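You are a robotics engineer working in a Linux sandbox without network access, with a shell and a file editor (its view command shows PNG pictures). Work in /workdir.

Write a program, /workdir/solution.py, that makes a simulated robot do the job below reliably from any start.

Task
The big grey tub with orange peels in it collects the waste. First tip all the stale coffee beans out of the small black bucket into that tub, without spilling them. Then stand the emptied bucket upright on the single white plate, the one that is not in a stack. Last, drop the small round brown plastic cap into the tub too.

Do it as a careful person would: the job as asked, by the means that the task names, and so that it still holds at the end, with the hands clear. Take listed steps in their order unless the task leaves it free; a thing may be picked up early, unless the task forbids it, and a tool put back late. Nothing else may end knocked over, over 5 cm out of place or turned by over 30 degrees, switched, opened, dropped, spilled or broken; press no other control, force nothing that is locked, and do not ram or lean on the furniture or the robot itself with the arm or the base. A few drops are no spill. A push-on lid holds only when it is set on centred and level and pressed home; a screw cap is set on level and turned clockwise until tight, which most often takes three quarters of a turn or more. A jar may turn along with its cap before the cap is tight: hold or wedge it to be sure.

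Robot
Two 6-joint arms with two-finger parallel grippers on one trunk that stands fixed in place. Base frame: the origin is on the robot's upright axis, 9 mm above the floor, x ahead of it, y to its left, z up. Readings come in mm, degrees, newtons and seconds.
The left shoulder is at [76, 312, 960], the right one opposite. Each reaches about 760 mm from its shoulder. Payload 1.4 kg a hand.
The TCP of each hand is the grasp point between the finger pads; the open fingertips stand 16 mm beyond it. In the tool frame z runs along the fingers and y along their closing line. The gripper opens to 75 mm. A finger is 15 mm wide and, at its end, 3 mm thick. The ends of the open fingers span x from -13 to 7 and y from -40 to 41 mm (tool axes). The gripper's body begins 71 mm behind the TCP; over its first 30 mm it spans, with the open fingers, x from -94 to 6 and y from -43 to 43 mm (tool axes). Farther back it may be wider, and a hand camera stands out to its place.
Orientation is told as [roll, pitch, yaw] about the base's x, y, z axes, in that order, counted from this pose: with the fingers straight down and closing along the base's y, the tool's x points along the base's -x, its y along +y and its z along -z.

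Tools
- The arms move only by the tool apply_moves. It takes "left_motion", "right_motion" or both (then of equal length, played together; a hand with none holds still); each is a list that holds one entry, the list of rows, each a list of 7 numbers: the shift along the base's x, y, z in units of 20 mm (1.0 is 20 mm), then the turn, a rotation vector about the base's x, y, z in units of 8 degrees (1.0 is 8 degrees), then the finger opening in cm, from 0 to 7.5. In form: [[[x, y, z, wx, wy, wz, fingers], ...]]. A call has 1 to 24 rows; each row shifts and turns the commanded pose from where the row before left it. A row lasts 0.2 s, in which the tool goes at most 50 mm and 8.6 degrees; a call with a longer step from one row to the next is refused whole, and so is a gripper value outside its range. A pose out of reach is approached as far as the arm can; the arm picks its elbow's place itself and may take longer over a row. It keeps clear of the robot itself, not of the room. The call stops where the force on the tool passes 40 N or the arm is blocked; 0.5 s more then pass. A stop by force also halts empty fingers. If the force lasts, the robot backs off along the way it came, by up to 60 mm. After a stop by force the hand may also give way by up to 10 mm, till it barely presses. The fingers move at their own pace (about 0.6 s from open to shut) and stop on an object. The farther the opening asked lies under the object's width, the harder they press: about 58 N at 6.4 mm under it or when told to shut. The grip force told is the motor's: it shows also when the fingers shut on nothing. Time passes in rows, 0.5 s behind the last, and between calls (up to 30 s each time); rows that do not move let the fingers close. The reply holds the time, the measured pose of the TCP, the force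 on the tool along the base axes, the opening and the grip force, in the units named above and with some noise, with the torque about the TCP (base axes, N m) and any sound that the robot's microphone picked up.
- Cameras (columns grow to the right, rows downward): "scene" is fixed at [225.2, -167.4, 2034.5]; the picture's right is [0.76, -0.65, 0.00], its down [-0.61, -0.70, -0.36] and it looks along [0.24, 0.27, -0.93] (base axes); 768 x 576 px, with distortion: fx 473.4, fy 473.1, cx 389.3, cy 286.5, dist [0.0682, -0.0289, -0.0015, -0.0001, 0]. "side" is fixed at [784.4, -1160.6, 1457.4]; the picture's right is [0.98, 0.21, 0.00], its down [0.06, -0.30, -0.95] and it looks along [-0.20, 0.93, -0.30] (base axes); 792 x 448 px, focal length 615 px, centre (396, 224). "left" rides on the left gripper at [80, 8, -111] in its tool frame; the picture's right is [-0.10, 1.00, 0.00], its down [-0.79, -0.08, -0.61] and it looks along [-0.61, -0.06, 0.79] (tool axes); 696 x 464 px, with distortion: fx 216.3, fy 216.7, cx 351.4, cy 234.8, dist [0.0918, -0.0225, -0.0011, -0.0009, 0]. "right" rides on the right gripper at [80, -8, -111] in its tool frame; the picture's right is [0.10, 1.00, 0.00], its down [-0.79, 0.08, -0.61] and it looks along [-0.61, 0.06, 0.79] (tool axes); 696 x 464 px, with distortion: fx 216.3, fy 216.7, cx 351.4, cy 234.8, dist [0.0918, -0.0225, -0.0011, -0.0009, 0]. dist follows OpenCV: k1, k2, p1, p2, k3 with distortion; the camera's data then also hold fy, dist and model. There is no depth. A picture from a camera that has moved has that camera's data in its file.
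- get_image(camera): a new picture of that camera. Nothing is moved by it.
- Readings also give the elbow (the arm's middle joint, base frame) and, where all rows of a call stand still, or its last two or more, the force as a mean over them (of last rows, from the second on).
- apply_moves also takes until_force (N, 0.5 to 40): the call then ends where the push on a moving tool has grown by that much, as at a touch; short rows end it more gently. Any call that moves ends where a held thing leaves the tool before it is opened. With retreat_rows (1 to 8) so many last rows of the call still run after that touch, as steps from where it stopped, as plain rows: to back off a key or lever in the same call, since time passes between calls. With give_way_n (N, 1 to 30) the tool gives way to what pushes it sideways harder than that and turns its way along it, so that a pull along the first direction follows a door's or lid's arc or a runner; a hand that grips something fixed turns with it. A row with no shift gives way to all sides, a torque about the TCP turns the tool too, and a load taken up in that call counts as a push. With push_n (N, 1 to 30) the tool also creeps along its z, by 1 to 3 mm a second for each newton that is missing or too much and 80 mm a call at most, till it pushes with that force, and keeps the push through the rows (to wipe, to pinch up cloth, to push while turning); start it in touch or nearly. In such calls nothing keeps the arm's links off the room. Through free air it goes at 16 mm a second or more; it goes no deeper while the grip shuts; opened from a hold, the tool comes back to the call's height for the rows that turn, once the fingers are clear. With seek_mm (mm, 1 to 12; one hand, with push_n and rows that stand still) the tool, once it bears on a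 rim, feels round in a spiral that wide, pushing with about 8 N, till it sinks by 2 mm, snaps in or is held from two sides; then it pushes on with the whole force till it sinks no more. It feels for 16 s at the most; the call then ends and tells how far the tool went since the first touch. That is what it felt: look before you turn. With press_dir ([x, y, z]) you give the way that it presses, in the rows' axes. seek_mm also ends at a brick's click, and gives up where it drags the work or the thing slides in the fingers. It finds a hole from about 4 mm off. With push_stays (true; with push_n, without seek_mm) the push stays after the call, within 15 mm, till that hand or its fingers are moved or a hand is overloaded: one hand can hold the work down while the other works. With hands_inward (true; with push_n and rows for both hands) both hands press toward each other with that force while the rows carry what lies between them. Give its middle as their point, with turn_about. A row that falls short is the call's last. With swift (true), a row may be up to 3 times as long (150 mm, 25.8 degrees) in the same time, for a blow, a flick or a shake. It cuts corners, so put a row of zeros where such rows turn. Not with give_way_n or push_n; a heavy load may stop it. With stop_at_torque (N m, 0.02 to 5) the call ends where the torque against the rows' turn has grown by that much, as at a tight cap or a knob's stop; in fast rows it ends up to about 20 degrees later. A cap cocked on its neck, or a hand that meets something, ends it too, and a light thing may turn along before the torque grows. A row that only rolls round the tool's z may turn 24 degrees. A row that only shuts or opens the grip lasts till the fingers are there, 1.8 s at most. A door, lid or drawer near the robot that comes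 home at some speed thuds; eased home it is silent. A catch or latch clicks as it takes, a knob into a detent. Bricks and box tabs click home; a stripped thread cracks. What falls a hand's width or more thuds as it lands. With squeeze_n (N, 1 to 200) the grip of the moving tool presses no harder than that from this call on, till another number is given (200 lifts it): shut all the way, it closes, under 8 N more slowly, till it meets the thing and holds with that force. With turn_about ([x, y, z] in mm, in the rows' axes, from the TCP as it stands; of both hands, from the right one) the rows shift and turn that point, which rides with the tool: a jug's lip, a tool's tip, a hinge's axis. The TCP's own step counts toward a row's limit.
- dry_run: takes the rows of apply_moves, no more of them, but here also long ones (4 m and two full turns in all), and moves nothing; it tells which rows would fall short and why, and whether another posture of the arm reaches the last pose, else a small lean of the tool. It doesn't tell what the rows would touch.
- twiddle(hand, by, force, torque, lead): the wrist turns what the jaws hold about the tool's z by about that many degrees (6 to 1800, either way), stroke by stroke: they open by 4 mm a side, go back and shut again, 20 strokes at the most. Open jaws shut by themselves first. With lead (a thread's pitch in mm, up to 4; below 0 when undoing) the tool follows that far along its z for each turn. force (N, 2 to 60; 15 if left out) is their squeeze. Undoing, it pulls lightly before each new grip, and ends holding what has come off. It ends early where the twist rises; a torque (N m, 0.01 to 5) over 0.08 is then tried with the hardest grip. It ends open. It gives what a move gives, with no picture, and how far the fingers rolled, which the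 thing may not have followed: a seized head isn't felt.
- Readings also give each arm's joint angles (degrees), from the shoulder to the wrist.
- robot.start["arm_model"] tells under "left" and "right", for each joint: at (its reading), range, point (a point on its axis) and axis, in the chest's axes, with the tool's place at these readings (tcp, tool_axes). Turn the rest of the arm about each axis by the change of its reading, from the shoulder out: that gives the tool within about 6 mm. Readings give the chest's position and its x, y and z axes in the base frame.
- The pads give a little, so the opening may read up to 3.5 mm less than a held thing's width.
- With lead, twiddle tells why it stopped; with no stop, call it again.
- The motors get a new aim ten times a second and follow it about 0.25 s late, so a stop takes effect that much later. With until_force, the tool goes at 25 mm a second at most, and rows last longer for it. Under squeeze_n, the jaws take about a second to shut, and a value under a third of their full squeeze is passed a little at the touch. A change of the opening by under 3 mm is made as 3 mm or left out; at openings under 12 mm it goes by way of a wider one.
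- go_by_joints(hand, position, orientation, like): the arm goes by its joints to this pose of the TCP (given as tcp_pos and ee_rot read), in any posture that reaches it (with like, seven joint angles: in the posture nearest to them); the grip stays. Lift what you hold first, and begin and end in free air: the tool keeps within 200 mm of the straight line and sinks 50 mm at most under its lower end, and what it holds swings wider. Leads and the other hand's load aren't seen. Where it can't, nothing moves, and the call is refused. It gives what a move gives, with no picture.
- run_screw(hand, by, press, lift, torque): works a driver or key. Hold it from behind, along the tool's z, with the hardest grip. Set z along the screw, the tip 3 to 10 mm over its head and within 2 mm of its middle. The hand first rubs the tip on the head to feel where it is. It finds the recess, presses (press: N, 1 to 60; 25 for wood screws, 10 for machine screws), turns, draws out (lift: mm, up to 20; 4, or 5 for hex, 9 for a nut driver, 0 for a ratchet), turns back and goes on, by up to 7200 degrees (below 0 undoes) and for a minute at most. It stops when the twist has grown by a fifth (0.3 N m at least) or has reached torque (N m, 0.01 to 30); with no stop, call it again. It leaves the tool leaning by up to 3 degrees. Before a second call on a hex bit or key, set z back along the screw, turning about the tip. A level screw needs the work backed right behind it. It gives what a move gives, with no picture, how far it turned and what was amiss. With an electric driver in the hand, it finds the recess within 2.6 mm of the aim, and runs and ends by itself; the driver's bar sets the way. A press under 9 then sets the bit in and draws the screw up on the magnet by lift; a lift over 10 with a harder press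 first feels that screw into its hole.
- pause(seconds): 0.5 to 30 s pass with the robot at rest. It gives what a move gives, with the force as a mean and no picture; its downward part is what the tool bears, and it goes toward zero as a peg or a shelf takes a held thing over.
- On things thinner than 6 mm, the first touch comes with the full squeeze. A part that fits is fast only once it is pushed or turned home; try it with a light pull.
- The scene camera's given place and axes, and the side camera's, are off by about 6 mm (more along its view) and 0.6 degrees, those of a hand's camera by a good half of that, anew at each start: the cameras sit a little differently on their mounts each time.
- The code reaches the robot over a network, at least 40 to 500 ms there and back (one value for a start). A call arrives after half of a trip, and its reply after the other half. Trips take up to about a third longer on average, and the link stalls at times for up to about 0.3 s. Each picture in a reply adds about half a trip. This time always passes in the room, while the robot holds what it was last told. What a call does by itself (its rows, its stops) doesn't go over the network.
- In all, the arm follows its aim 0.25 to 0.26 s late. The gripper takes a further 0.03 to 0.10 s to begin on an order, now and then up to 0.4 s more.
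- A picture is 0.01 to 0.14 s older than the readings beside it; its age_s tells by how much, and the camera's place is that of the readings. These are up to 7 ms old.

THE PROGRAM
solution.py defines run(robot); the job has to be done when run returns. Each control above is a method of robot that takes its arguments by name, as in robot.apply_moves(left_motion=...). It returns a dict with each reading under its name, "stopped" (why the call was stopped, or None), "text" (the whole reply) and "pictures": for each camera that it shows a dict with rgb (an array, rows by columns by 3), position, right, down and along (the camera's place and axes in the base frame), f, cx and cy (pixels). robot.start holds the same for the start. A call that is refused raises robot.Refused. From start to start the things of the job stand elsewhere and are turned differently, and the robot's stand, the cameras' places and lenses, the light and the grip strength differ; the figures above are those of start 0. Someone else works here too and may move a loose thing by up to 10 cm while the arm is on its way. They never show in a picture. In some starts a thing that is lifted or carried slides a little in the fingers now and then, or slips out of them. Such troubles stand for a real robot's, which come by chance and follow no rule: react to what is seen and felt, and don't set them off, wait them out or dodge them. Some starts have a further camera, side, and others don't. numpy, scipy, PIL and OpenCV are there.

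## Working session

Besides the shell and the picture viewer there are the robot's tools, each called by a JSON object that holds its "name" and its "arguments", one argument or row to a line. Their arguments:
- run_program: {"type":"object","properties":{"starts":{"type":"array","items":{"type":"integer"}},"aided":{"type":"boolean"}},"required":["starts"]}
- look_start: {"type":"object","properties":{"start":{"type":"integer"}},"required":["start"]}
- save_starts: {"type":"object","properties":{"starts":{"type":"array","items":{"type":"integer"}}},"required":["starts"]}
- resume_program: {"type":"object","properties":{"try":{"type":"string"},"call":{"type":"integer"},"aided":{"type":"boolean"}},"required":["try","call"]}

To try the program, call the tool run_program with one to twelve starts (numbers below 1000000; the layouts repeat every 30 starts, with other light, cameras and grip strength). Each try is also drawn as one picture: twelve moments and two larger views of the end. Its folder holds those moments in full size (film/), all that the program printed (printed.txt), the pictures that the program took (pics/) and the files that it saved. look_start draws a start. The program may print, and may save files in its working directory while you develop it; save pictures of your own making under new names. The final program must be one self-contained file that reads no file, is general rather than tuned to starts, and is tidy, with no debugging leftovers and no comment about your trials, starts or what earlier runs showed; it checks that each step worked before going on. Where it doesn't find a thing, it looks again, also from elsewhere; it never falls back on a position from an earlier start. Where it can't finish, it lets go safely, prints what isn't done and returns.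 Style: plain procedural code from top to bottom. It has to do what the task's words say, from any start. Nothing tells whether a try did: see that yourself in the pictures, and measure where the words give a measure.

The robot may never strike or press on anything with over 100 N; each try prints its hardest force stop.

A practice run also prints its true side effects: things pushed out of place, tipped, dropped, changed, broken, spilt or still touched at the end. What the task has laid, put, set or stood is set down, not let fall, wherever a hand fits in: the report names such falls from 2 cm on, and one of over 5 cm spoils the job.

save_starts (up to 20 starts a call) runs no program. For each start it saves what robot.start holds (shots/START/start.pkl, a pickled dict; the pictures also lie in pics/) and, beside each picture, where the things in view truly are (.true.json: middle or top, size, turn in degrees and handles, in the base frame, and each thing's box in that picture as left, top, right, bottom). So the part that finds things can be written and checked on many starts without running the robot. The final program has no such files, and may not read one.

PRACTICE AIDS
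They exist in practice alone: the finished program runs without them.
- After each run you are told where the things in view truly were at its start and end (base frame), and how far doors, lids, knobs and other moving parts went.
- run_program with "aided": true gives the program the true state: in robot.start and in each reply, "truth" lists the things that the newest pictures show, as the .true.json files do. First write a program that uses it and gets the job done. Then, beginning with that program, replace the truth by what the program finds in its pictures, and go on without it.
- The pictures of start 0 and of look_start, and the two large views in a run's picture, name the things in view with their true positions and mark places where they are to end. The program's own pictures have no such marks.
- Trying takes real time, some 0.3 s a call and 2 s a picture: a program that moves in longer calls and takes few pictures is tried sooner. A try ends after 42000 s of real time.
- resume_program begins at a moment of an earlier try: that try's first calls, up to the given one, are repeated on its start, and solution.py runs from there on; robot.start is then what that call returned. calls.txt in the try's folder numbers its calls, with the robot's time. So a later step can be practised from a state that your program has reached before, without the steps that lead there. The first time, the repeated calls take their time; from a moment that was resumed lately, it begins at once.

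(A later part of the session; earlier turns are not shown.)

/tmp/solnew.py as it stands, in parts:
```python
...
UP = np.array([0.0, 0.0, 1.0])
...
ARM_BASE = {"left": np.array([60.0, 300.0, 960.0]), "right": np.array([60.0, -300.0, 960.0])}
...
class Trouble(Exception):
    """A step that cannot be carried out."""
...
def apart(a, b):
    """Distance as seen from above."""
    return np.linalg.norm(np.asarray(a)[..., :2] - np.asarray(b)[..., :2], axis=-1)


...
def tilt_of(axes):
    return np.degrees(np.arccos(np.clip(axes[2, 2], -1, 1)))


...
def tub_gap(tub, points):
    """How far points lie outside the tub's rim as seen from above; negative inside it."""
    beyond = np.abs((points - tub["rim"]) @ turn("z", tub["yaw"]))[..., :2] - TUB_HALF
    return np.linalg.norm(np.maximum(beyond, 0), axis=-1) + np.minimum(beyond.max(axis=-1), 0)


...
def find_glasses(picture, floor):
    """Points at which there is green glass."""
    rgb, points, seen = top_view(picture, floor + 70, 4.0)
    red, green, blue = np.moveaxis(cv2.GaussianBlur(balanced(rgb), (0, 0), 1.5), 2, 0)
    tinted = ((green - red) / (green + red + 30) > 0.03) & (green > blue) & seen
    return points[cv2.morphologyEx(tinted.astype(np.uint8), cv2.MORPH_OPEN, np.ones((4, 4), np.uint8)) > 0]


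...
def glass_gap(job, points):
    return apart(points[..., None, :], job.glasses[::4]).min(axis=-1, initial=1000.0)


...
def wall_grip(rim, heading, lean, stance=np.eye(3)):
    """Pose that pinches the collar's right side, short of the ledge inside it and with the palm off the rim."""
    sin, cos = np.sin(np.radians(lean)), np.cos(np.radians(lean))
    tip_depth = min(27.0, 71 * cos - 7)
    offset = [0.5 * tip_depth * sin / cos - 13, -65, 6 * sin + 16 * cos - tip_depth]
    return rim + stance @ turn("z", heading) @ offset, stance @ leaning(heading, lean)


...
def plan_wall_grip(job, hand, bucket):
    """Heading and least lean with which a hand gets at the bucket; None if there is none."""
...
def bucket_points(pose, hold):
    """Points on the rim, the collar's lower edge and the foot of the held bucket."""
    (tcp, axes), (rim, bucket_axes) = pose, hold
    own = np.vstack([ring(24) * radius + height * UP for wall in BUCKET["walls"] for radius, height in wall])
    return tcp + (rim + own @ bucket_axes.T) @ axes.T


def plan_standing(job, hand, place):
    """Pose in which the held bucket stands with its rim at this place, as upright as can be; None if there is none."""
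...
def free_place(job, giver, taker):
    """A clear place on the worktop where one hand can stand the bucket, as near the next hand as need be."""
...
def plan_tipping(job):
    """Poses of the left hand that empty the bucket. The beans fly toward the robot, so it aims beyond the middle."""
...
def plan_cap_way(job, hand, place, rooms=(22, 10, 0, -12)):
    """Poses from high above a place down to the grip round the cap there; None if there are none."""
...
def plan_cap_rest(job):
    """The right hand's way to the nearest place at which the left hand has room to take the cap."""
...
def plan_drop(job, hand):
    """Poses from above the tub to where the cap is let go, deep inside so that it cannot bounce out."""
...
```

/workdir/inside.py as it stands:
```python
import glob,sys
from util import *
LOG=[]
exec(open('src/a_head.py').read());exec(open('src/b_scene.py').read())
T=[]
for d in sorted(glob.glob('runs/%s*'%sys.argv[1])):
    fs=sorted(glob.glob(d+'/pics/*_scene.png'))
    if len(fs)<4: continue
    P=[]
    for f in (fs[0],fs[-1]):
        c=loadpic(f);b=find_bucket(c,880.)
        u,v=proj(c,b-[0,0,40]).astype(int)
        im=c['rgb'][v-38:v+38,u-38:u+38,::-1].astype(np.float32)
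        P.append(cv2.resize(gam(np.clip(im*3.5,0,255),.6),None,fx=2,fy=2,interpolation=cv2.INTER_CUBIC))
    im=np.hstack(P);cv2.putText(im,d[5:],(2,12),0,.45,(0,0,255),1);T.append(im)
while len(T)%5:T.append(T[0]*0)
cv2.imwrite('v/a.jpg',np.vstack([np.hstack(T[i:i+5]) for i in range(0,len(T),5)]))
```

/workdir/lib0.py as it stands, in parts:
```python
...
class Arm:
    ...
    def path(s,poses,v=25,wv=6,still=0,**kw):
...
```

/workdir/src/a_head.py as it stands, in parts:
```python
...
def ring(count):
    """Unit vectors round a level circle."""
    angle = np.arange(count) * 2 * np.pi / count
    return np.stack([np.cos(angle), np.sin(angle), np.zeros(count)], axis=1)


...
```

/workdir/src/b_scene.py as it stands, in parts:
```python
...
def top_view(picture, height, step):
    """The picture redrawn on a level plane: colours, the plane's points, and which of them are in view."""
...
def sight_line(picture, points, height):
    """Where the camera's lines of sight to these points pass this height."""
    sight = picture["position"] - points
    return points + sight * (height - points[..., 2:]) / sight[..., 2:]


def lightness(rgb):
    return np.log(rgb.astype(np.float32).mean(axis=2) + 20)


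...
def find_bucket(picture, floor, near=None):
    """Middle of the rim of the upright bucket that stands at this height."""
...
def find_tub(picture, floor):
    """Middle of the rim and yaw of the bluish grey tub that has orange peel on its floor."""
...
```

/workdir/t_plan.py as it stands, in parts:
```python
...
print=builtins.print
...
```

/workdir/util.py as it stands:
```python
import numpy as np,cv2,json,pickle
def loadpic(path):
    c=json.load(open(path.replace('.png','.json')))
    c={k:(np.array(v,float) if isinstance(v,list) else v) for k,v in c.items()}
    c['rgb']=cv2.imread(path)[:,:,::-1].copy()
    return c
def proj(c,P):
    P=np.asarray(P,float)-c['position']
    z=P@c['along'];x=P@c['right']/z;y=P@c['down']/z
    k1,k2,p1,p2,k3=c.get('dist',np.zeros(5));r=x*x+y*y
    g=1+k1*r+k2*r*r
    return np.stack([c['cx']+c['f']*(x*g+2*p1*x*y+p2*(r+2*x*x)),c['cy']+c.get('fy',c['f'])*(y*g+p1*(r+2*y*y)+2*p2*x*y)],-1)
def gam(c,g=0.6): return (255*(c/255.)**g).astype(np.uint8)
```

View /workdir/v/a.jpg

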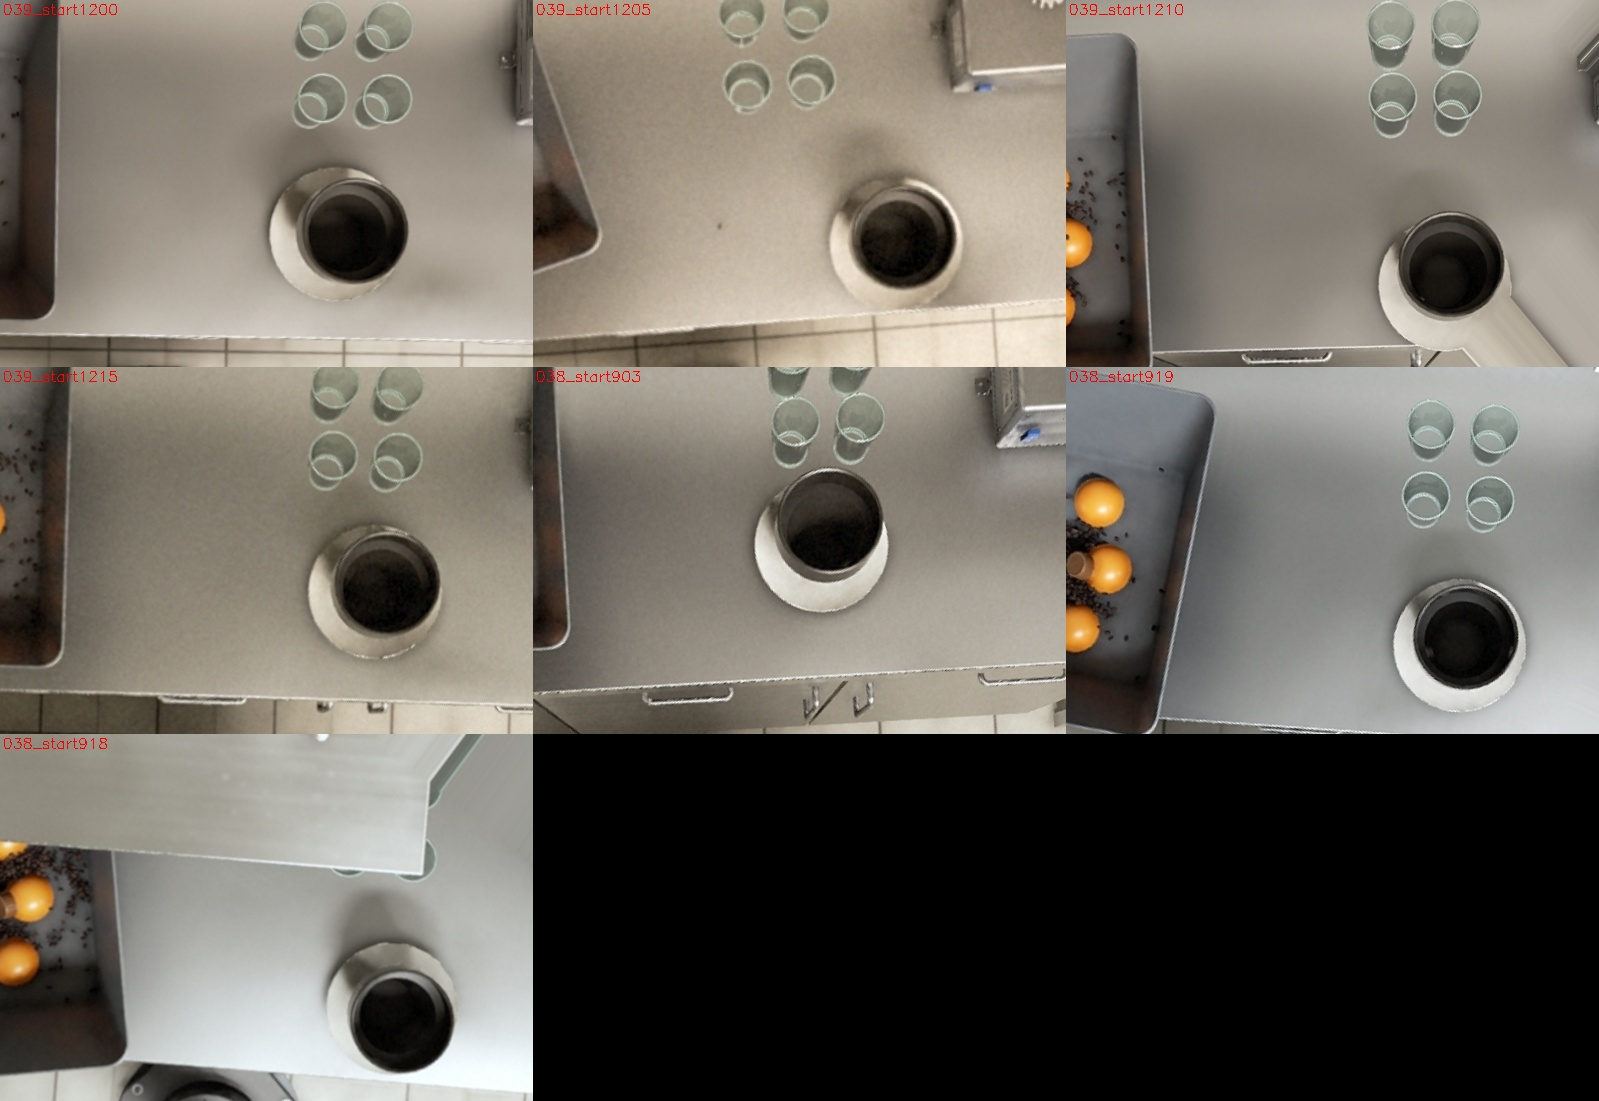

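```bash
cd /workdir && cat t_plan.py | head -60; echo ----; cat t_lean.py | head -50; ls shots | wc -l; ls shots/0 shots/0/pics; python3 -c "
import json;d=json.load(open('shots/0/pics/000_scene.true.json'));print([ (t['name']) for t in (d if isinstance(d,list) else d['things'])])"
```

```text
import json,glob,time,builtins,sys
from solution import *
print=builtins.print
sh=np.array(eval(sys.argv[1])) if len(sys.argv)>1 else np.array([8,0,15.])
for s in list(range(30,40))+list(range(200,240)):
    T={t['name']:t for f in glob.glob(f'shots/{s}/pics/*.true.json') for t in json.load(open(f))['things']}
    d=pickle.load(open(f'shots/{s}/start.pkl','rb'))
    P=lambda n,h:np.array([*T[n]['centre'][:2],880.+h])
    job=SimpleNamespace(shift={h:sh for h in ARM_BASE},tub=dict(rim=P('bussing tub',160),yaw=T['bussing tub']['yaw']),bucket=P('table bin',118),plate=P('breakfast plate',22),cap=P('lid',13),glasses=find_glasses(d['pictures']['scene'],880.))
    t=time.time()
    def grip(h,pl):
        rim=job.bucket+job.shift[h];g=wall_grip(rim,*pl);job.hold=((rim-g[0])@g[1],g[1].T);return g
    pl=plan_wall_grip(job,'left',job.bucket);pr=plan_wall_grip(job,'right',job.bucket);pre=''
    job.plumb=dict.fromkeys(ARM_BASE,UP)
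    if (pl or (0,90))[1]>64 and (pr or (0,90))[1]<(pl or (0,90))[1]-5:
        grip('right',pr);fp=free_place(job,'right','left');pre='%s pre R%d %s'%(pl and pl[1],pr[1],(fp-job.bucket)[:2].round());job.bucket=fp;pl=plan_wall_grip(job,'left',fp)
    g=grip('left',pl);hold=job.hold
    c=[carried('left',g,hold,h) for h in (920,1005,1095)]
    tp=plan_tipping(job);b=[int((p[0]+p[1]@hold[0]-job.tub['rim']-sh)[0]) for p in tp];gap=max(tub_gap(job.tub,bucket_points(p,hold)).max() for p in tp);ok=reachable('left',c)
    fp=free_place(job,'left','right');pr2=plan_wall_grip(job,'right',fp);mv=(fp-job.bucket)[:2].round();job.bucket=fp
    grip('right',pr2);ps=plan_standing(job,'right',P('breakfast plate',124));job.bucket=P('breakfast plate',124)
    cp=plan_cap_grip(job);dr=plan_drop(job,cp[0])
    print(s,pre,'L',int(pl[0]),pl[1],'->R',pr2 and pr2[1],mv,'plate',ps and int(tilt_of(ps[1]@job.hold[1])),'tip',b,int(gap),ok,[int(apart(x[0],g[0])) for x in c],'cap',cp[0],int(cp[1]),cp[2],(dr[1][0]-job.tub['rim']-sh).round(),'%.1f'%(time.time()-t))
----
import json,glob,pickle,sys,time
sys.path.insert(0,'/tmp')
from solnew import *
from multiprocessing import Pool
def one(s):
    T={t['name']:t for f in glob.glob(f'shots/{s}/pics/*.true.json') for t in json.load(open(f))['things']}
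    d=pickle.load(open(f'shots/{s}/start.pkl','rb'));sh=np.array([4,0,6.])
    P=lambda n,h:np.array([*T[n]['centre'][:2],880.+h])
    job=SimpleNamespace(shift={h:sh for h in ARM_BASE},tub=dict(rim=P('bussing tub',160),yaw=T['bussing tub']['yaw']),plate=P('breakfast plate',22),cap=P('lid',13),glasses=find_glasses(d['pictures']['scene'],880.))
    out=[]
    for k,v in enumerate([0*UP,*ring(8)*50,*ring(8)*95]):
        c=P('table bin',118)+v
        if k and (tub_gap(job.tub,c)<60 or apart(c,job.plate)<145 or apart(c,job.cap)<65 or glass_gap(job,c)<65): continue
        out.append(tuple((plan_wall_grip(job,h,c) or (0,90))[1] for h in ARM_BASE))
    return s,out
if __name__=='__main__':
    R=Pool(2).map(one,list(range(0,30)))
    from collections import Counter
    print([(s,o[0]) for s,o in R])
    print(sorted(Counter(min(x) for s,o in R for x in o[1:]).items()))
    print([(s,sum(min(x)==90 for x in o)) for s,o in R if any(min(x)==90 for x in o)])
80
shots/0:
pics
start.pkl

shots/0/pics:
000_left.json
000_left.png
000_left.true.json
000_right.json
000_right.png
000_right.true.json
000_scene.json
000_scene.png
000_scene.true.json
000_side.json
000_side.png
000_side.true.json
['table bin', 'bussing tub', 'breakfast plate', 'lid', 'squeezed orange peel', 'clean bench fourth drawer', 'water-spotted glass', 'clean bench third drawer', 'juice glass', 'glass polisher switch', 'squeezed orange peel', 'clean bench second drawer']
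```

```bash
cd /workdir && cp solution_v30.py /tmp/solnew.py && nproc && cat > t_synth.py <<'E'
import json,glob,pickle,sys,time
sys.path.insert(0,'/tmp')
from solnew import *
from multiprocessing import Pool
L=[];G=[]
for s in range(30):
    T={t['name']:t for f in glob.glob(f'shots/{s}/pics/*.true.json') for t in json.load(open(f))['things']}
    d=pickle.load(open(f'shots/{s}/start.pkl','rb'))
    L.append(np.concatenate([T[n]['centre'][:2] for n in ('table bin','bussing tub','breakfast plate','lid')]+[[T['bussing tub']['yaw']]]))
    G.append(find_glasses(d['pictures']['scene'],880.))
L=np.array(L)
if __name__=='__main__': print(L[:,:8].mean(0).round(),L[:,:8].std(0).round(),L[:,:8].min(0),L[:,:8].max(0),sep='\n')
def one(k):
    rng=np.random.default_rng(k)
    while 1:
        i=rng.integers(30)
        dv=rng.multivariate_normal(np.zeros(8),np.cov(L[:,:8].T))*0.5
        v=L[i,:8]+dv
        sh=np.array([4,0,6.])+rng.normal(size=3)*[8,8,8]
        job=SimpleNamespace(shift={h:sh for h in ARM_BASE},plumb=dict.fromkeys(ARM_BASE,UP),tub=dict(rim=np.r_[v[2:4],1040],yaw=L[i,8]+rng.normal()*5),bucket=np.r_[v[:2],998],plate=np.r_[v[4:6],902],cap=np.r_[v[6:8],893],glasses=G[i]+np.r_[dv[4:6],0])
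        if tub_gap(job.tub,job.bucket)>80 and apart(job.bucket,job.plate)>200 and apart(job.bucket,job.cap)>105 and tub_gap(job.tub,job.cap)>70 and apart(job.cap,job.plate)>150 and glass_gap(job,job.bucket)>90: break
    def grip(h):
        pl=plan_wall_grip(job,h,job.bucket)
        if pl is None: raise Trouble('no grip '+h)
        rim=job.bucket+job.shift[h];g=wall_grip(rim,*pl);job.hold=((rim-g[0])@g[1],g[1].T);job.pickup=g;return pl[1]
    def fetch(hand):
        other = "right" if hand == "left" else "left"
        lean, other_lean = ((plan_wall_grip(job, h, job.bucket) or (0, 90))[1] for h in (hand, other))
        bringer = other if other_lean < lean - 5 else hand
        if lean > (64 if bringer == other else 67):
            grip(bringer);job.bucket=free_place(job,bringer,hand)
        return grip(hand)
    out={'v':v.round().astype(int).tolist()}
    try:
        out['L']=fetch('left')
        tp=plan_tipping(job)
        out['gap']=[int(max(tub_gap(job.tub,bucket_points(p,job.hold)[:24]-sh).max() for p in tp[2:]))]
        job.bucket=free_place(job,'left','right')
        out['R']=fetch('right')
        ps=plan_standing(job,'right',np.r_[job.plate[:2],1006])
        if ps is None: raise Trouble('no plate')
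        out['tilt']=round(tilt_of(ps[1]@job.hold[1]));job.bucket=np.r_[job.plate[:2],1006]
        if plan_cap_way(job, "left", job.cap, [0]) is None and plan_cap_way(job, "right", job.cap):
            plan_cap_rest(job);out['relay']=1
        elif plan_cap_way(job,'left',job.cap) is None: raise Trouble('no cap')
        plan_drop(job,'left')
    except Trouble as t: out['fail']=str(t)
    return out
if __name__=='__main__':
    R=Pool(4).map(one,range(int(sys.argv[1])))
    from collections import Counter
    for k in ('L','R','tilt','relay','fail'): print(k,sorted(Counter(r.get(k) for r in R if k in r).items()))
    print(np.percentile([r['gap'][0] for r in R if 'gap' in r],[50,90,97,99,100]))
    for r in R:
        if 'fail' in r or r['tilt']>12 or r['gap'][0]>-60: print(r)
E
time OMP_NUM_THREADS=1 python3 t_synth.py 300
```

```text
2
[ 607.   -9.  629.  299.  502. -268.  459.   -2.]
[40. 62. 52. 58. 46. 58. 37. 59.]
[ 528. -106.  524.  204.  420. -394.  378. -103.]
[ 694.  153.  754.  445.  601. -134.  542.  140.]
L [(54, 178), (57, 44), (60, 36), (63, 28), (66, 9), (69, 1), (72, 2), (75, 2)]
R [(45, 175), (50, 108), (54, 13), (57, 3), (66, 1)]
tilt [(0, 300)]
relay []
fail []
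[-105.  -99.  -96.  -87.  -83.]
real	0m22.654s
user	0m43.466s
sys	0m0.151s
```

{"name": "run_program", "arguments": {
  "starts": [1217,1221,1223,1224,1226,1228,812339,640022,355108,907775,58490,271819]
}}

```text
start 1217: the program ran to its end; ended at 205 s after 115 calls; force stops 0; side effects: none; picture: runs/040_start1217/film.png
truly, at the start (base frame, mm): table bin middle [609.0, 48.0, 934.0], turned 80.0 degrees; bussing tub middle [666.0, 335.0, 955.0], turned 177.0 degrees; breakfast plate middle [511.0, -241.0, 887.0], turned -141.0 degrees; lid middle [473.0, 54.0, 884.0], turned 87.0 degrees; squeezed orange peel middle [571.0, 350.0, 893.0], turned -103.0 degrees; clean bench fourth drawer middle [558.0, -556.0, 742.0], slid to 0.0 (shut 0.0, open 350.0); water-spotted glass middle [721.0, -277.0, 919.0], turned 87.0 degrees; clean bench third drawer middle [583.0, -6.0, 742.0], slid to 0.0 (shut 0.0, open 350.0); juice glass middle [725.0, -187.0, 919.0], turned 87.0 degrees; glass polisher switch middle [685.0, -521.0, 934.0], turned to -11.0 degrees (shut -11.0, open 11.0)
truly, at the end (base frame, mm): table bin middle [514.0, -235.0, 942.0], turned 44.0 degrees; bussing tub middle [666.0, 335.0, 955.0], turned 177.0 degrees; breakfast plate middle [511.0, -241.0, 887.0], turned -141.0 degrees; lid middle [699.0, 358.0, 904.0], turned 127.0 degrees
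truly, parts that move: clean bench fourth drawer slides from 0 (shut) to 350 (open) mm: 0 at the start, 0 to 0 on the way, 0 at the end; clean bench third drawer slides from 0 (shut) to 350 (open) mm: 0 at the start, 0 to 0 on the way, 0 at the end; glass polisher switch turns from -11 (shut) to 11 (open) degrees: -11 at the start, -11 to -11 on the way, -11 at the end; polisher brush turns from 0 (shut) to 360 (open) degrees: 0 at the start, 0 to 0 on the way, 0 at the end; clean bench second drawer slides from 0 (shut) to 350 (open) mm: 0 at the start, 0 to 0 on the way, 0 at the end
Done.

start 1221: the program ran to its end; ended at 213 s after 113 calls; force stops 0; side effects: none; picture: runs/040_start1221/film.png
truly, at the start (base frame, mm): table bin middle [611.0, 71.0, 948.0], turned -90.0 degrees; bussing tub middle [611.0, 339.0, 969.0], turned 178.0 degrees; breakfast plate middle [479.0, -221.0, 900.0], turned -124.0 degrees; lid middle [423.0, 55.0, 898.0], turned 88.0 degrees; squeezed orange peel middle [517.0, 352.0, 907.0], turned -102.0 degrees; clean bench third drawer middle [533.0, -50.0, 756.0], slid to 0.0 (shut 0.0, open 350.0); water-spotted glass middle [676.0, -318.0, 933.0], turned 88.0 degrees; juice glass middle [679.0, -228.0, 933.0], turned 88.0 degrees; clean bench fourth drawer middle [518.0, -599.0, 756.0], slid to 0.0 (shut 0.0, open 350.0); clean bench second drawer middle [549.0, 500.0, 756.0], slid to 0.0 (shut 0.0, open 350.0); glass polisher switch middle [644.0, -563.0, 948.0], turned to -11.0 degrees (shut -11.0, open 11.0); squeezed orange peel middle [611.0, 319.0, 907.0], turned -142.0 degrees
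truly, at the end (base frame, mm): table bin middle [475.0, -228.0, 956.0], turned -121.0 degrees; bussing tub middle [611.0, 339.0, 969.0], turned 178.0 degrees; breakfast plate middle [479.0, -221.0, 900.0], turned -124.0 degrees; lid middle [646.0, 354.0, 918.0], turned 143.0 degrees; squeezed orange peel middle [517.0, 352.0, 907.0], turned -102.0 degrees
truly, parts that move: clean bench third drawer slides from 0 (shut) to 350 (open) mm: 0 at the start, 0 to 0 on the way, 0 at the end; clean bench fourth drawer slides from 0 (shut) to 350 (open) mm: 0 at the start, 0 to 0 on the way, 0 at the end; clean bench second drawer slides from 0 (shut) to 350 (open) mm: 0 at the start, 0 to 0 on the way, 0 at the end; glass polisher switch turns from -11 (shut) to 11 (open) degrees: -11 at the start, -11 to -11 on the way, -11 at the end; polisher brush turns from 0 (shut) to 360 (open) degrees: 0 at the start, 0 to 0 on the way, 0 at the end
Done.

start 1223: the program ran to its end; ended at 224 s after 119 calls; force stops 0; side effects: none; picture: runs/040_start1223/film.png
truly, at the start (base frame, mm): table bin middle [605.0, 153.0, 931.0], turned 95.0 degrees; bussing tub middle [608.0, 445.0, 952.0], turned -175.0 degrees; breakfast plate middle [504.0, -145.0, 884.0], turned -54.0 degrees; lid middle [455.0, 140.0, 881.0], turned 95.0 degrees; squeezed orange peel middle [513.0, 446.0, 891.0], turned -95.0 degrees; clean bench fourth drawer middle [626.0, -484.0, 740.0], slid to 0.0 (shut 0.0, open 350.0); water-spotted glass middle [750.0, -186.0, 916.0], turned 95.0 degrees; glass polisher switch middle [747.0, -433.0, 931.0], turned to -11.0 degrees (shut -11.0, open 11.0); juice glass middle [741.0, -96.0, 916.0], turned 95.0 degrees; squeezed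 orange peel middle [610.0, 425.0, 891.0], turned -135.0 degrees; clean bench third drawer middle [576.0, 63.0, 740.0], slid to 0.0 (shut 0.0, open 350.0); clean bench second drawer middle [526.0, 611.0, 740.0], slid to 0.0 (shut 0.0, open 350.0)
truly, at the end (base frame, mm): table bin middle [508.0, -140.0, 940.0], turned 54.0 degrees; bussing tub middle [608.0, 445.0, 952.0], turned -175.0 degrees; breakfast plate middle [504.0, -145.0, 884.0], turned -54.0 degrees; lid middle [699.0, 408.0, 891.0], turned -3.0 degrees; squeezed orange peel middle [513.0, 446.0, 891.0], turned -95.0 degrees
truly, parts that move: clean bench fourth drawer slides from 0 (shut) to 350 (open) mm: 0 at the start, 0 to 0 on the way, 0 at the end; glass polisher switch turns from -11 (shut) to 11 (open) degrees: -11 at the start, -11 to -11 on the way, -11 at the end; clean bench third drawer slides from 0 (shut) to 350 (open) mm: 0 at the start, 0 to 0 on the way, 0 at the end; clean bench second drawer slides from 0 (shut) to 350 (open) mm: 0 at the start, 0 to 0 on the way, 0 at the end; polisher brush turns from 0 (shut) to 360 (open) degrees: 0 at the start, 0 to 0 on the way, 0 at the end
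Done.

start 1224: the program ran to its end; ended at 195 s after 110 calls; force stops 0; side effects: none; picture: runs/040_start1224/film.png
truly, at the start (base frame, mm): table bin middle [608.0, 29.0, 942.0], turned 60.0 degrees; bussing tub middle [622.0, 345.0, 963.0], turned -2.0 degrees; breakfast plate middle [467.0, -215.0, 895.0], turned -134.0 degrees; lid middle [473.0, 53.0, 892.0], turned 84.0 degrees; squeezed orange peel middle [527.0, 339.0, 902.0], turned -2.0 degrees; clean bench fourth drawer middle [497.0, -497.0, 750.0], slid to 0.0 (shut 0.0, open 350.0); water-spotted glass middle [675.0, -227.0, 927.0], turned 84.0 degrees; glass polisher switch middle [626.0, -470.0, 942.0], turned to -11.0 degrees (shut -11.0, open 11.0); juice glass middle [684.0, -138.0, 927.0], turned 84.0 degrees; squeezed orange peel middle [623.0, 365.0, 902.0], turned 38.0 degrees; clean bench third drawer middle [552.0, 50.0, 750.0], slid to 0.0 (shut 0.0, open 350.0)
truly, at the end (base frame, mm): table bin middle [463.0, -209.0, 951.0], turned 18.0 degrees; bussing tub middle [622.0, 345.0, 963.0], turned -2.0 degrees; breakfast plate middle [467.0, -215.0, 895.0], turned -134.0 degrees; lid middle [643.0, 315.0, 914.0], turned 107.0 degrees; squeezed orange peel middle [527.0, 339.0, 902.0], turned -2.0 degrees; dishwasher switch middle [255.0, -910.0, 1207.0], turned to -11.0 degrees (shut -11.0, open 11.0); glass polisher switch middle [626.0, -470.0, 942.0], turned to -11.0 degrees (shut -11.0, open 11.0)
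truly, parts that move: clean bench fourth drawer slides from 0 (shut) to 350 (open) mm: 0 at the start, 0 to 0 on the way, 0 at the end; glass polisher switch turns from -11 (shut) to 11 (open) degrees: -11 at the start, -11 to -11 on the way, -11 at the end; clean bench third drawer slides from 0 (shut) to 350 (open) mm: 0 at the start, 0 to 0 on the way, 0 at the end; dishwasher switch turns from -11 (shut) to 11 (open) degrees: -11 at the start, -11 to -11 on the way, -11 at the end; eighth double wall unit light button slides from 0 (shut) to 2 (open) mm: -0 at the start, -0 to -0 on the way, -0 at the end; polisher brush turns from 0 (shut) to 360 (open) degrees: 0 at the start, 0 to 0 on the way, 0 at the end; clean bench second drawer slides from 0 (shut) to 350 (open) mm: 0 at the start, 0 to 0 on the way, 0 at the end
Done.

start 1226: the program ran to its end; ended at 207 s after 108 calls; force stops 0; side effects: none; picture: runs/040_start1226/film.png
truly, at the start (base frame, mm): table bin middle [593.0, -22.0, 938.0], turned -1.0 degrees; bussing tub middle [662.0, 249.0, 959.0], turned -179.0 degrees; breakfast plate middle [441.0, -240.0, 891.0], turned 89.0 degrees; lid middle [486.0, -43.0, 888.0], turned 91.0 degrees; clean bench third drawer middle [562.0, -37.0, 746.0], slid to 0.0 (shut 0.0, open 350.0); squeezed orange peel middle [567.0, 258.0, 897.0], turned -99.0 degrees; water-spotted glass middle [715.0, -300.0, 923.0], turned 91.0 degrees; clean bench fourth drawer middle [568.0, -587.0, 746.0], slid to 0.0 (shut 0.0, open 350.0); juice glass middle [714.0, -210.0, 923.0], turned 91.0 degrees; clean bench second drawer middle [555.0, 513.0, 746.0], slid to 0.0 (shut 0.0, open 350.0)
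truly, at the end (base frame, mm): table bin middle [445.0, -236.0, 946.0], turned -29.0 degrees; bussing tub middle [662.0, 249.0, 959.0], turned -179.0 degrees; breakfast plate middle [441.0, -240.0, 891.0], turned 89.0 degrees; lid middle [701.0, 243.0, 908.0], turned 141.0 degrees
truly, parts that move: clean bench third drawer slides from 0 (shut) to 350 (open) mm: 0 at the start, 0 to 0 on the way, 0 at the end; clean bench fourth drawer slides from 0 (shut) to 350 (open) mm: 0 at the start, 0 to 0 on the way, 0 at the end; clean bench second drawer slides from 0 (shut) to 350 (open) mm: 0 at the start, 0 to 0 on the way, 0 at the end; eighth double wall unit light button slides from 0 (shut) to 2 (open) mm: -0 at the start, -0 to -0 on the way, -0 at the end; glass polisher switch turns from -11 (shut) to 11 (open) degrees: -11 at the start, -11 to -11 on the way, -11 at the end
Done.

start 1228: the program ran to its end; ended at 212 s after 107 calls; force stops 0; side effects: none; picture: runs/040_start1228/film.png
truly, at the start (base frame, mm): table bin middle [585.0, -36.0, 943.0], turned -77.0 degrees; bussing tub middle [626.0, 344.0, 964.0], turned -10.0 degrees; breakfast plate middle [437.0, -303.0, 895.0], turned 77.0 degrees; lid middle [428.0, 37.0, 893.0], turned 83.0 degrees; squeezed orange peel middle [531.0, 351.0, 902.0], turned -10.0 degrees; squeezed orange peel middle [630.0, 364.0, 902.0], turned 30.0 degrees; clean bench fourth drawer middle [470.0, -563.0, 751.0], slid to 0.0 (shut 0.0, open 350.0); glass polisher switch middle [599.0, -538.0, 943.0], turned to -11.0 degrees (shut -11.0, open 11.0); squeezed orange peel middle [718.0, 318.0, 902.0], turned 70.0 degrees
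truly, at the end (base frame, mm): table bin middle [435.0, -299.0, 951.0], turned -106.0 degrees; bussing tub middle [626.0, 344.0, 964.0], turned -10.0 degrees; breakfast plate middle [437.0, -303.0, 895.0], turned 77.0 degrees; lid middle [644.0, 321.0, 917.0], turned 122.0 degrees; squeezed orange peel middle [531.0, 351.0, 902.0], turned -10.0 degrees; glass polisher switch middle [599.0, -538.0, 943.0], turned to -11.0 degrees (shut -11.0, open 11.0)
truly, parts that move: clean bench fourth drawer slides from 0 (shut) to 350 (open) mm: 0 at the start, 0 to 0 on the way, 0 at the end; glass polisher switch turns from -11 (shut) to 11 (open) degrees: -11 at the start, -11 to -11 on the way, -11 at the end; clean bench third drawer slides from 0 (shut) to 350 (open) mm: 0 at the start, 0 to 0 on the way, 0 at the end; polisher brush turns from 0 (shut) to 360 (open) degrees: 0 at the start, 0 to 0 on the way, 0 at the end; clean bench second drawer slides from 0 (shut) to 350 (open) mm: 0 at the start, 0 to 0 on the way, 0 at the end
Done.

start 812339: the program ran to its end; ended at 202 s after 115 calls; force stops 0; side effects: none; picture: runs/040_start812339/film.png
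truly, at the start (base frame, mm): table bin middle [694.0, 87.0, 945.0], turned 86.0 degrees; bussing tub middle [752.0, 393.0, 966.0], turned 177.0 degrees; breakfast plate middle [599.0, -235.0, 898.0], turned 42.0 degrees; lid middle [506.0, 96.0, 895.0], turned 83.0 degrees; clean bench fourth drawer middle [608.0, -464.0, 753.0], slid to 0.0 (shut 0.0, open 350.0); squeezed orange peel middle [657.0, 408.0, 905.0], turned -103.0 degrees; glass polisher switch middle [737.0, -439.0, 945.0], turned to -11.0 degrees (shut -11.0, open 11.0); water-spotted glass middle [790.0, -198.0, 930.0], turned 83.0 degrees; juice glass middle [801.0, -108.0, 930.0], turned 83.0 degrees; clean bench third drawer middle [672.0, 82.0, 753.0], slid to 0.0 (shut 0.0, open 350.0); squeezed orange peel middle [750.0, 373.0, 905.0], turned -143.0 degrees
truly, at the end (base frame, mm): table bin middle [595.0, -244.0, 954.0], turned 34.0 degrees; bussing tub middle [752.0, 393.0, 966.0], turned 177.0 degrees; breakfast plate middle [599.0, -235.0, 898.0], turned 42.0 degrees; lid middle [737.0, 482.0, 905.0], turned 137.0 degrees
truly, parts that move: clean bench fourth drawer slides from 0 (shut) to 350 (open) mm: 0 at the start, 0 to 0 on the way, 0 at the end; glass polisher switch turns from -11 (shut) to 11 (open) degrees: -11 at the start, -11 to -11 on the way, -11 at the end; clean bench third drawer slides from 0 (shut) to 350 (open) mm: 0 at the start, 0 to 0 on the way, 0 at the end; dishwasher switch turns from -11 (shut) to 11 (open) degrees: -11 at the start, -11 to -11 on the way, -11 at the end; eighth double wall unit light button slides from 0 (shut) to 2 (open) mm: -0 at the start, -0 to -0 on the way, -0 at the end; polisher brush turns from 0 (shut) to 360 (open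) degrees: 0 at the start, 0 to 0 on the way, 0 at the end; clean bench second drawer slides from 0 (shut) to 350 (open) mm: 0 at the start, 0 to 0 on the way, 0 at the end
Done.

start 640022: the program ran to its end; ended at 266 s after 147 calls; force stops 0; side effects: none; picture: runs/040_start640022/film.png
truly, at the start (base frame, mm): table bin middle [620.0, -84.0, 945.0], turned -86.0 degrees; bussing tub middle [692.0, 204.0, 966.0], turned 176.0 degrees; breakfast plate middle [474.0, -354.0, 898.0], turned 172.0 degrees; lid middle [490.0, -71.0, 895.0], turned 86.0 degrees; squeezed orange peel middle [598.0, 221.0, 904.0], turned -104.0 degrees; clean bench third drawer middle [551.0, -71.0, 753.0], slid to 0.0 (shut 0.0, open 350.0); clean bench second drawer middle [593.0, 477.0, 753.0], slid to 0.0 (shut 0.0, open 350.0); water-spotted glass middle [680.0, -346.0, 930.0], turned 86.0 degrees; juice glass middle [687.0, -256.0, 930.0], turned 86.0 degrees; clean bench fourth drawer middle [509.0, -619.0, 753.0], slid to 0.0 (shut 0.0, open 350.0); squeezed orange peel middle [690.0, 184.0, 904.0], turned -144.0 degrees; glass polisher switch middle [636.0, -589.0, 945.0], turned to -11.0 degrees (shut -11.0, open 11.0)
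truly, at the end (base frame, mm): table bin middle [474.0, -350.0, 953.0], turned -155.0 degrees; bussing tub middle [692.0, 204.0, 966.0], turned 176.0 degrees; breakfast plate middle [474.0, -354.0, 898.0], turned 172.0 degrees; lid middle [722.0, 225.0, 917.0], turned 139.0 degrees
truly, parts that move: clean bench third drawer slides from 0 (shut) to 350 (open) mm: 0 at the start, 0 to 0 on the way, 0 at the end; clean bench second drawer slides from 0 (shut) to 350 (open) mm: 0 at the start, 0 to 0 on the way, 0 at the end; clean bench fourth drawer slides from 0 (shut) to 350 (open) mm: 0 at the start, 0 to 0 on the way, 0 at the end; glass polisher switch turns from -11 (shut) to 11 (open) degrees: -11 at the start, -11 to -11 on the way, -11 at the end; polisher brush turns from 0 (shut) to 360 (open) degrees: 0 at the start, 0 to 0 on the way, 0 at the end
Done.

start 355108: the program ran to its end; ended at 198 s after 114 calls; force stops 0; side effects: none; picture: runs/040_start355108/film.png
truly, at the start (base frame, mm): table bin middle [585.0, -36.0, 931.0], turned -77.0 degrees; bussing tub middle [626.0, 344.0, 952.0], turned -10.0 degrees; breakfast plate middle [437.0, -303.0, 884.0], turned 77.0 degrees; lid middle [428.0, 37.0, 881.0], turned 83.0 degrees; squeezed orange peel middle [531.0, 351.0, 891.0], turned -10.0 degrees; squeezed orange peel middle [630.0, 364.0, 891.0], turned 30.0 degrees; glass polisher switch middle [599.0, -538.0, 931.0], turned to -11.0 degrees (shut -11.0, open 11.0); clean bench fourth drawer middle [470.0, -563.0, 739.0], slid to 0.0 (shut 0.0, open 350.0); squeezed orange peel middle [718.0, 318.0, 891.0], turned 70.0 degrees
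truly, at the end (base frame, mm): table bin middle [438.0, -297.0, 940.0], turned -85.0 degrees; bussing tub middle [626.0, 344.0, 952.0], turned -10.0 degrees; breakfast plate middle [437.0, -303.0, 884.0], turned 77.0 degrees; lid middle [638.0, 327.0, 899.0], turned 125.0 degrees; squeezed orange peel middle [531.0, 351.0, 891.0], turned -10.0 degrees; glass polisher switch middle [599.0, -538.0, 931.0], turned to -11.0 degrees (shut -11.0, open 11.0)
truly, parts that move: glass polisher switch turns from -11 (shut) to 11 (open) degrees: -11 at the start, -11 to -11 on the way, -11 at the end; clean bench fourth drawer slides from 0 (shut) to 350 (open) mm: 0 at the start, 0 to 0 on the way, 0 at the end; clean bench third drawer slides from 0 (shut) to 350 (open) mm: 0 at the start, 0 to 0 on the way, 0 at the end; eighth double wall unit light button slides from 0 (shut) to 2 (open) mm: -0 at the start, -0 to -0 on the way, -0 at the end; polisher brush turns from 0 (shut) to 360 (open) degrees: 0 at the start, 0 to 0 on the way, 0 at the end
Done.

start 907775: the program ran to its end; ended at 201 s after 110 calls; force stops 0; side effects: none; picture: runs/040_start907775/film.png
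truly, at the start (base frame, mm): table bin middle [590.0, -9.0, 938.0], turned -89.0 degrees; bussing tub middle [594.0, 390.0, 959.0], turned -71.0 degrees; breakfast plate middle [506.0, -291.0, 891.0], turned 36.0 degrees; lid middle [457.0, 32.0, 888.0], turned 94.0 degrees; squeezed orange peel middle [615.0, 297.0, 898.0], turned 9.0 degrees; clean bench third drawer middle [566.0, 92.0, 746.0], slid to 0.0 (shut 0.0, open 350.0); squeezed orange peel middle [553.0, 476.0, 898.0], turned -71.0 degrees; squeezed orange peel middle [613.0, 396.0, 898.0], turned -31.0 degrees; clean bench fourth drawer middle [604.0, -457.0, 746.0], slid to 0.0 (shut 0.0, open 350.0); glass polisher switch middle [726.0, -408.0, 938.0], turned to -11.0 degrees (shut -11.0, open 11.0)
truly, at the end (base frame, mm): table bin middle [506.0, -289.0, 946.0], turned -126.0 degrees; bussing tub middle [594.0, 390.0, 959.0], turned -71.0 degrees; breakfast plate middle [506.0, -291.0, 891.0], turned 36.0 degrees; lid middle [683.0, 385.0, 896.0], turned 154.0 degrees; squeezed orange peel middle [553.0, 476.0, 898.0], turned -71.0 degrees
truly, parts that move: clean bench third drawer slides from 0 (shut) to 350 (open) mm: 0 at the start, 0 to 0 on the way, 0 at the end; clean bench fourth drawer slides from 0 (shut) to 350 (open) mm: 0 at the start, 0 to 0 on the way, 0 at the end; glass polisher switch turns from -11 (shut) to 11 (open) degrees: -11 at the start, -11 to -11 on the way, -11 at the end; dishwasher switch turns from -11 (shut) to 11 (open) degrees: -11 at the start, -11 to -11 on the way, -11 at the end; polisher brush turns from 0 (shut) to 360 (open) degrees: 0 at the start, 0 to 0 on the way, 0 at the end; clean bench second drawer slides from 0 (shut) to 350 (open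) mm: 0 at the start, 0 to 0 on the way, 0 at the end
Done.

start 58490: the program ran to its end; ended at 255 s after 146 calls; force stops 0; side effects: none; picture: runs/040_start58490/film.png
truly, at the start (base frame, mm): table bin middle [634.0, -47.0, 939.0], turned 78.0 degrees; bussing tub middle [661.0, 227.0, 960.0], turned 174.0 degrees; breakfast plate middle [511.0, -294.0, 892.0], turned -68.0 degrees; lid middle [450.0, -42.0, 889.0], turned 84.0 degrees; squeezed orange peel middle [567.0, 247.0, 899.0], turned -106.0 degrees; clean bench third drawer middle [557.0, -104.0, 748.0], slid to 0.0 (shut 0.0, open 350.0); clean bench second drawer middle [617.0, 443.0, 748.0], slid to 0.0 (shut 0.0, open 350.0); water-spotted glass middle [677.0, -382.0, 925.0], turned 84.0 degrees; juice glass middle [687.0, -293.0, 925.0], turned 84.0 degrees; squeezed orange peel middle [658.0, 207.0, 899.0], turned -146.0 degrees; clean bench fourth drawer middle [497.0, -650.0, 748.0], slid to 0.0 (shut 0.0, open 350.0)
truly, at the end (base frame, mm): table bin middle [506.0, -290.0, 948.0], turned 47.0 degrees; bussing tub middle [661.0, 227.0, 960.0], turned 174.0 degrees; breakfast plate middle [511.0, -294.0, 892.0], turned -68.0 degrees; lid middle [698.0, 232.0, 908.0], turned 115.0 degrees
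truly, parts that move: clean bench third drawer slides from 0 (shut) to 350 (open) mm: 0 at the start, 0 to 0 on the way, 0 at the end; clean bench second drawer slides from 0 (shut) to 350 (open) mm: 0 at the start, 0 to 0 on the way, 0 at the end; clean bench fourth drawer slides from 0 (shut) to 350 (open) mm: 0 at the start, 0 to 0 on the way, 0 at the end; polisher brush turns from 0 (shut) to 360 (open) degrees: 0 at the start, 0 to 0 on the way, 0 at the end; glass polisher switch turns from -11 (shut) to 11 (open) degrees: -11 at the start, -11 to -11 on the way, -11 at the end
Done.

start 271819: the program ran to its end; ended at 272 s after 169 calls; force stops 0; side effects: none; picture: runs/040_start271819/film.png
truly, at the start (base frame, mm): table bin middle [606.0, -117.0, 936.0], turned 86.0 degrees; bussing tub middle [585.0, 201.0, 957.0], turned 169.0 degrees; breakfast plate middle [464.0, -344.0, 889.0], turned -108.0 degrees; lid middle [456.0, -106.0, 886.0], turned 86.0 degrees; clean bench third drawer middle [530.0, -106.0, 744.0], slid to 0.0 (shut 0.0, open 350.0); juice glass middle [667.0, -291.0, 921.0], turned 86.0 degrees; squeezed orange peel middle [493.0, 230.0, 896.0], turned -111.0 degrees; water-spotted glass middle [661.0, -381.0, 921.0], turned 86.0 degrees; clean bench second drawer middle [570.0, 442.0, 744.0], slid to 0.0 (shut 0.0, open 350.0)
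truly, at the end (base frame, mm): table bin middle [468.0, -344.0, 945.0], turned 54.0 degrees; bussing tub middle [585.0, 201.0, 957.0], turned 169.0 degrees; breakfast plate middle [464.0, -344.0, 889.0], turned -108.0 degrees; lid middle [623.0, 197.0, 901.0], turned 145.0 degrees
truly, parts that move: clean bench third drawer slides from 0 (shut) to 350 (open) mm: 0 at the start, 0 to 0 on the way, 0 at the end; clean bench second drawer slides from 0 (shut) to 350 (open) mm: 0 at the start, 0 to 0 on the way, 0 at the end; glass polisher switch turns from -11 (shut) to 11 (open) degrees: -11 at the start, -11 to -11 on the way, -11 at the end; polisher brush turns from 0 (shut) to 360 (open) degrees: 0 at the start, 0 to 0 on the way, 0 at the end
Setback: stopped in row 4 (right hand): the held thing left the tool; the commanded pose is now the measured one
Done.
```

```bash
cd /workdir && python3 inside.py 040 && cp v/a.jpg v/in40.jpg && python3 - <<'E'
import glob,json,collections
D=collections.defaultdict(list)
for d in glob.glob('shots/*'):
    s=int(d.split('/')[1])
    T={t['name']:t for f in glob.glob(f'{d}/pics/*.true.json') for t in json.load(open(f))['things']}
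    D[s%30].append((s,tuple(T['table bin']['centre'][:2])))
for k in sorted(D):
    if len({v for s,v in D[k]})>1: print(k,D[k])
E
cat > stray3.py <<'E'
# specks anywhere on the worktop or plate: compares each later scene picture with the first parked one
import glob,sys
from util import *
LOG=[]
exec(open('src/a_head.py').read());exec(open('src/b_scene.py').read())
T=[]
def specks(c):
    r,pts,seen=top_view(c,885.,2.)
    L=cv2.GaussianBlur(lightness(r),(0,0),.9)
    bh=cv2.morphologyEx(L,cv2.MORPH_BLACKHAT,np.ones((9,9)))
    ringmin=np.min([np.roll(L,tuple(np.round(o[:2]*6).astype(int)),(0,1)) for o in ring(16)],axis=0)
    return (ringmin-L)*seen,pts
for run in sys.argv[1:]:
  for d in sorted(glob.glob('runs/%s*'%run)):
    fs=sorted(glob.glob(d+'/pics/*_scene.png'))
    if len(fs)<4: continue
    a=loadpic(fs[1]);tub=find_tub(a,880.);s0=cv2.dilate(specks(a)[0],np.ones((7,7)));found=[]
    for f in fs[2:]:
        b=loadpic(f)
        if find_bucket(b,880.) is None: continue
        s,pts=specks(b)
        ok=(s>.17)&(s0<.08)&(tub_gap(tub,sight_line(b,pts,1040.))>0)&(pts[...,0]>340)&(np.abs(pts[...,1])<600)
        n,lab,st,cen=cv2.connectedComponentsWithStats(ok.astype(np.uint8))
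        for u,v in cen[1:].astype(int): found.append((pts[v,u],f))
    rep=[]
    for p,f in found:
        if sum(apart(p,q)<5 for q,g in found)>=2 and not any(apart(p,q)<8 for q in rep):
            rep.append(p);b=loadpic(f);x,y=proj(b,p)
            im=np.hstack([cv2.resize(cv2.getRectSubPix(gam(k['rgb'][:,:,::-1],.7),(40,40),(float(x),float(y))),None,fx=2.5,fy=2.5) for k in (a,b)]);cv2.putText(im,d[5:],(2,12),0,.4,(0,0,255),1);T.append(im)
    if rep: print(d[5:],[p[:2].tolist() for p in rep])
while len(T)%6:T.append(T[0]*0)
if T: cv2.imwrite('v/a.jpg',np.vstack([np.hstack(T[i:i+6]) for i in range(0,len(T),6)]))
E
python3 stray3.py 038 039 040
```

```text
16 [(226, (589.0, -122.0)), (16, (543.0, -68.0))]
18 [(18, (634.0, -93.0)), (228, (589.0, -39.0))]
19 [(19, (659.0, -71.0)), (229, (606.0, -117.0))]
22 [(202, (565.0, -1.0)), (22, (665.0, -13.0)), (232, (665.0, -13.0))]
24 [(204, (608.0, 29.0)), (24, (608.0, 29.0)), (234, (598.0, -71.0))]
28 [(238, (684.0, -48.0)), (208, (585.0, -36.0)), (28, (585.0, -36.0))]
038_start908 [[498.0, -102.0]]
038_start911 [[344.0, 202.0], [404.0, 70.0], [638.0, -64.0], [626.0, -22.0]]
038_start918 [[522.0, -210.0]]
038_start919 [[448.0, 18.0]]
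038_start922 [[642.0, -108.0], [488.0, -46.0], [624.0, -204.0]]
039_start1200 [[434.0, 34.0], [524.0, -254.0], [446.0, 50.0], [456.0, 66.0], [492.0, -10.0], [498.0, 72.0], [520.0, 34.0], [434.0, 118.0], [442.0, 114.0]]
039_start1205 [[602.0, -68.0], [538.0, -32.0]]
039_start1207 [[558.0, -202.0], [440.0, -38.0]]
039_start1209 [[544.0, -360.0]]
039_start1212 [[358.0, -44.0], [410.0, -50.0], [342.0, -216.0], [574.0, -366.0]]
039_start1213 [[566.0, -192.0], [438.0, -460.0], [460.0, -472.0], [468.0, -476.0], [478.0, -482.0], [486.0, -486.0]]
039_start1216 [[470.0, -378.0]]
040_start1217 [[488.0, 34.0], [358.0, 38.0], [550.0, -196.0]]
040_start1221 [[390.0, 92.0], [448.0, 134.0]]
040_start1223 [[396.0, 282.0]]
040_start1226 [[526.0, -40.0]]
040_start355108 [[362.0, -72.0]]
040_start907775 [[460.0, -64.0]]
```

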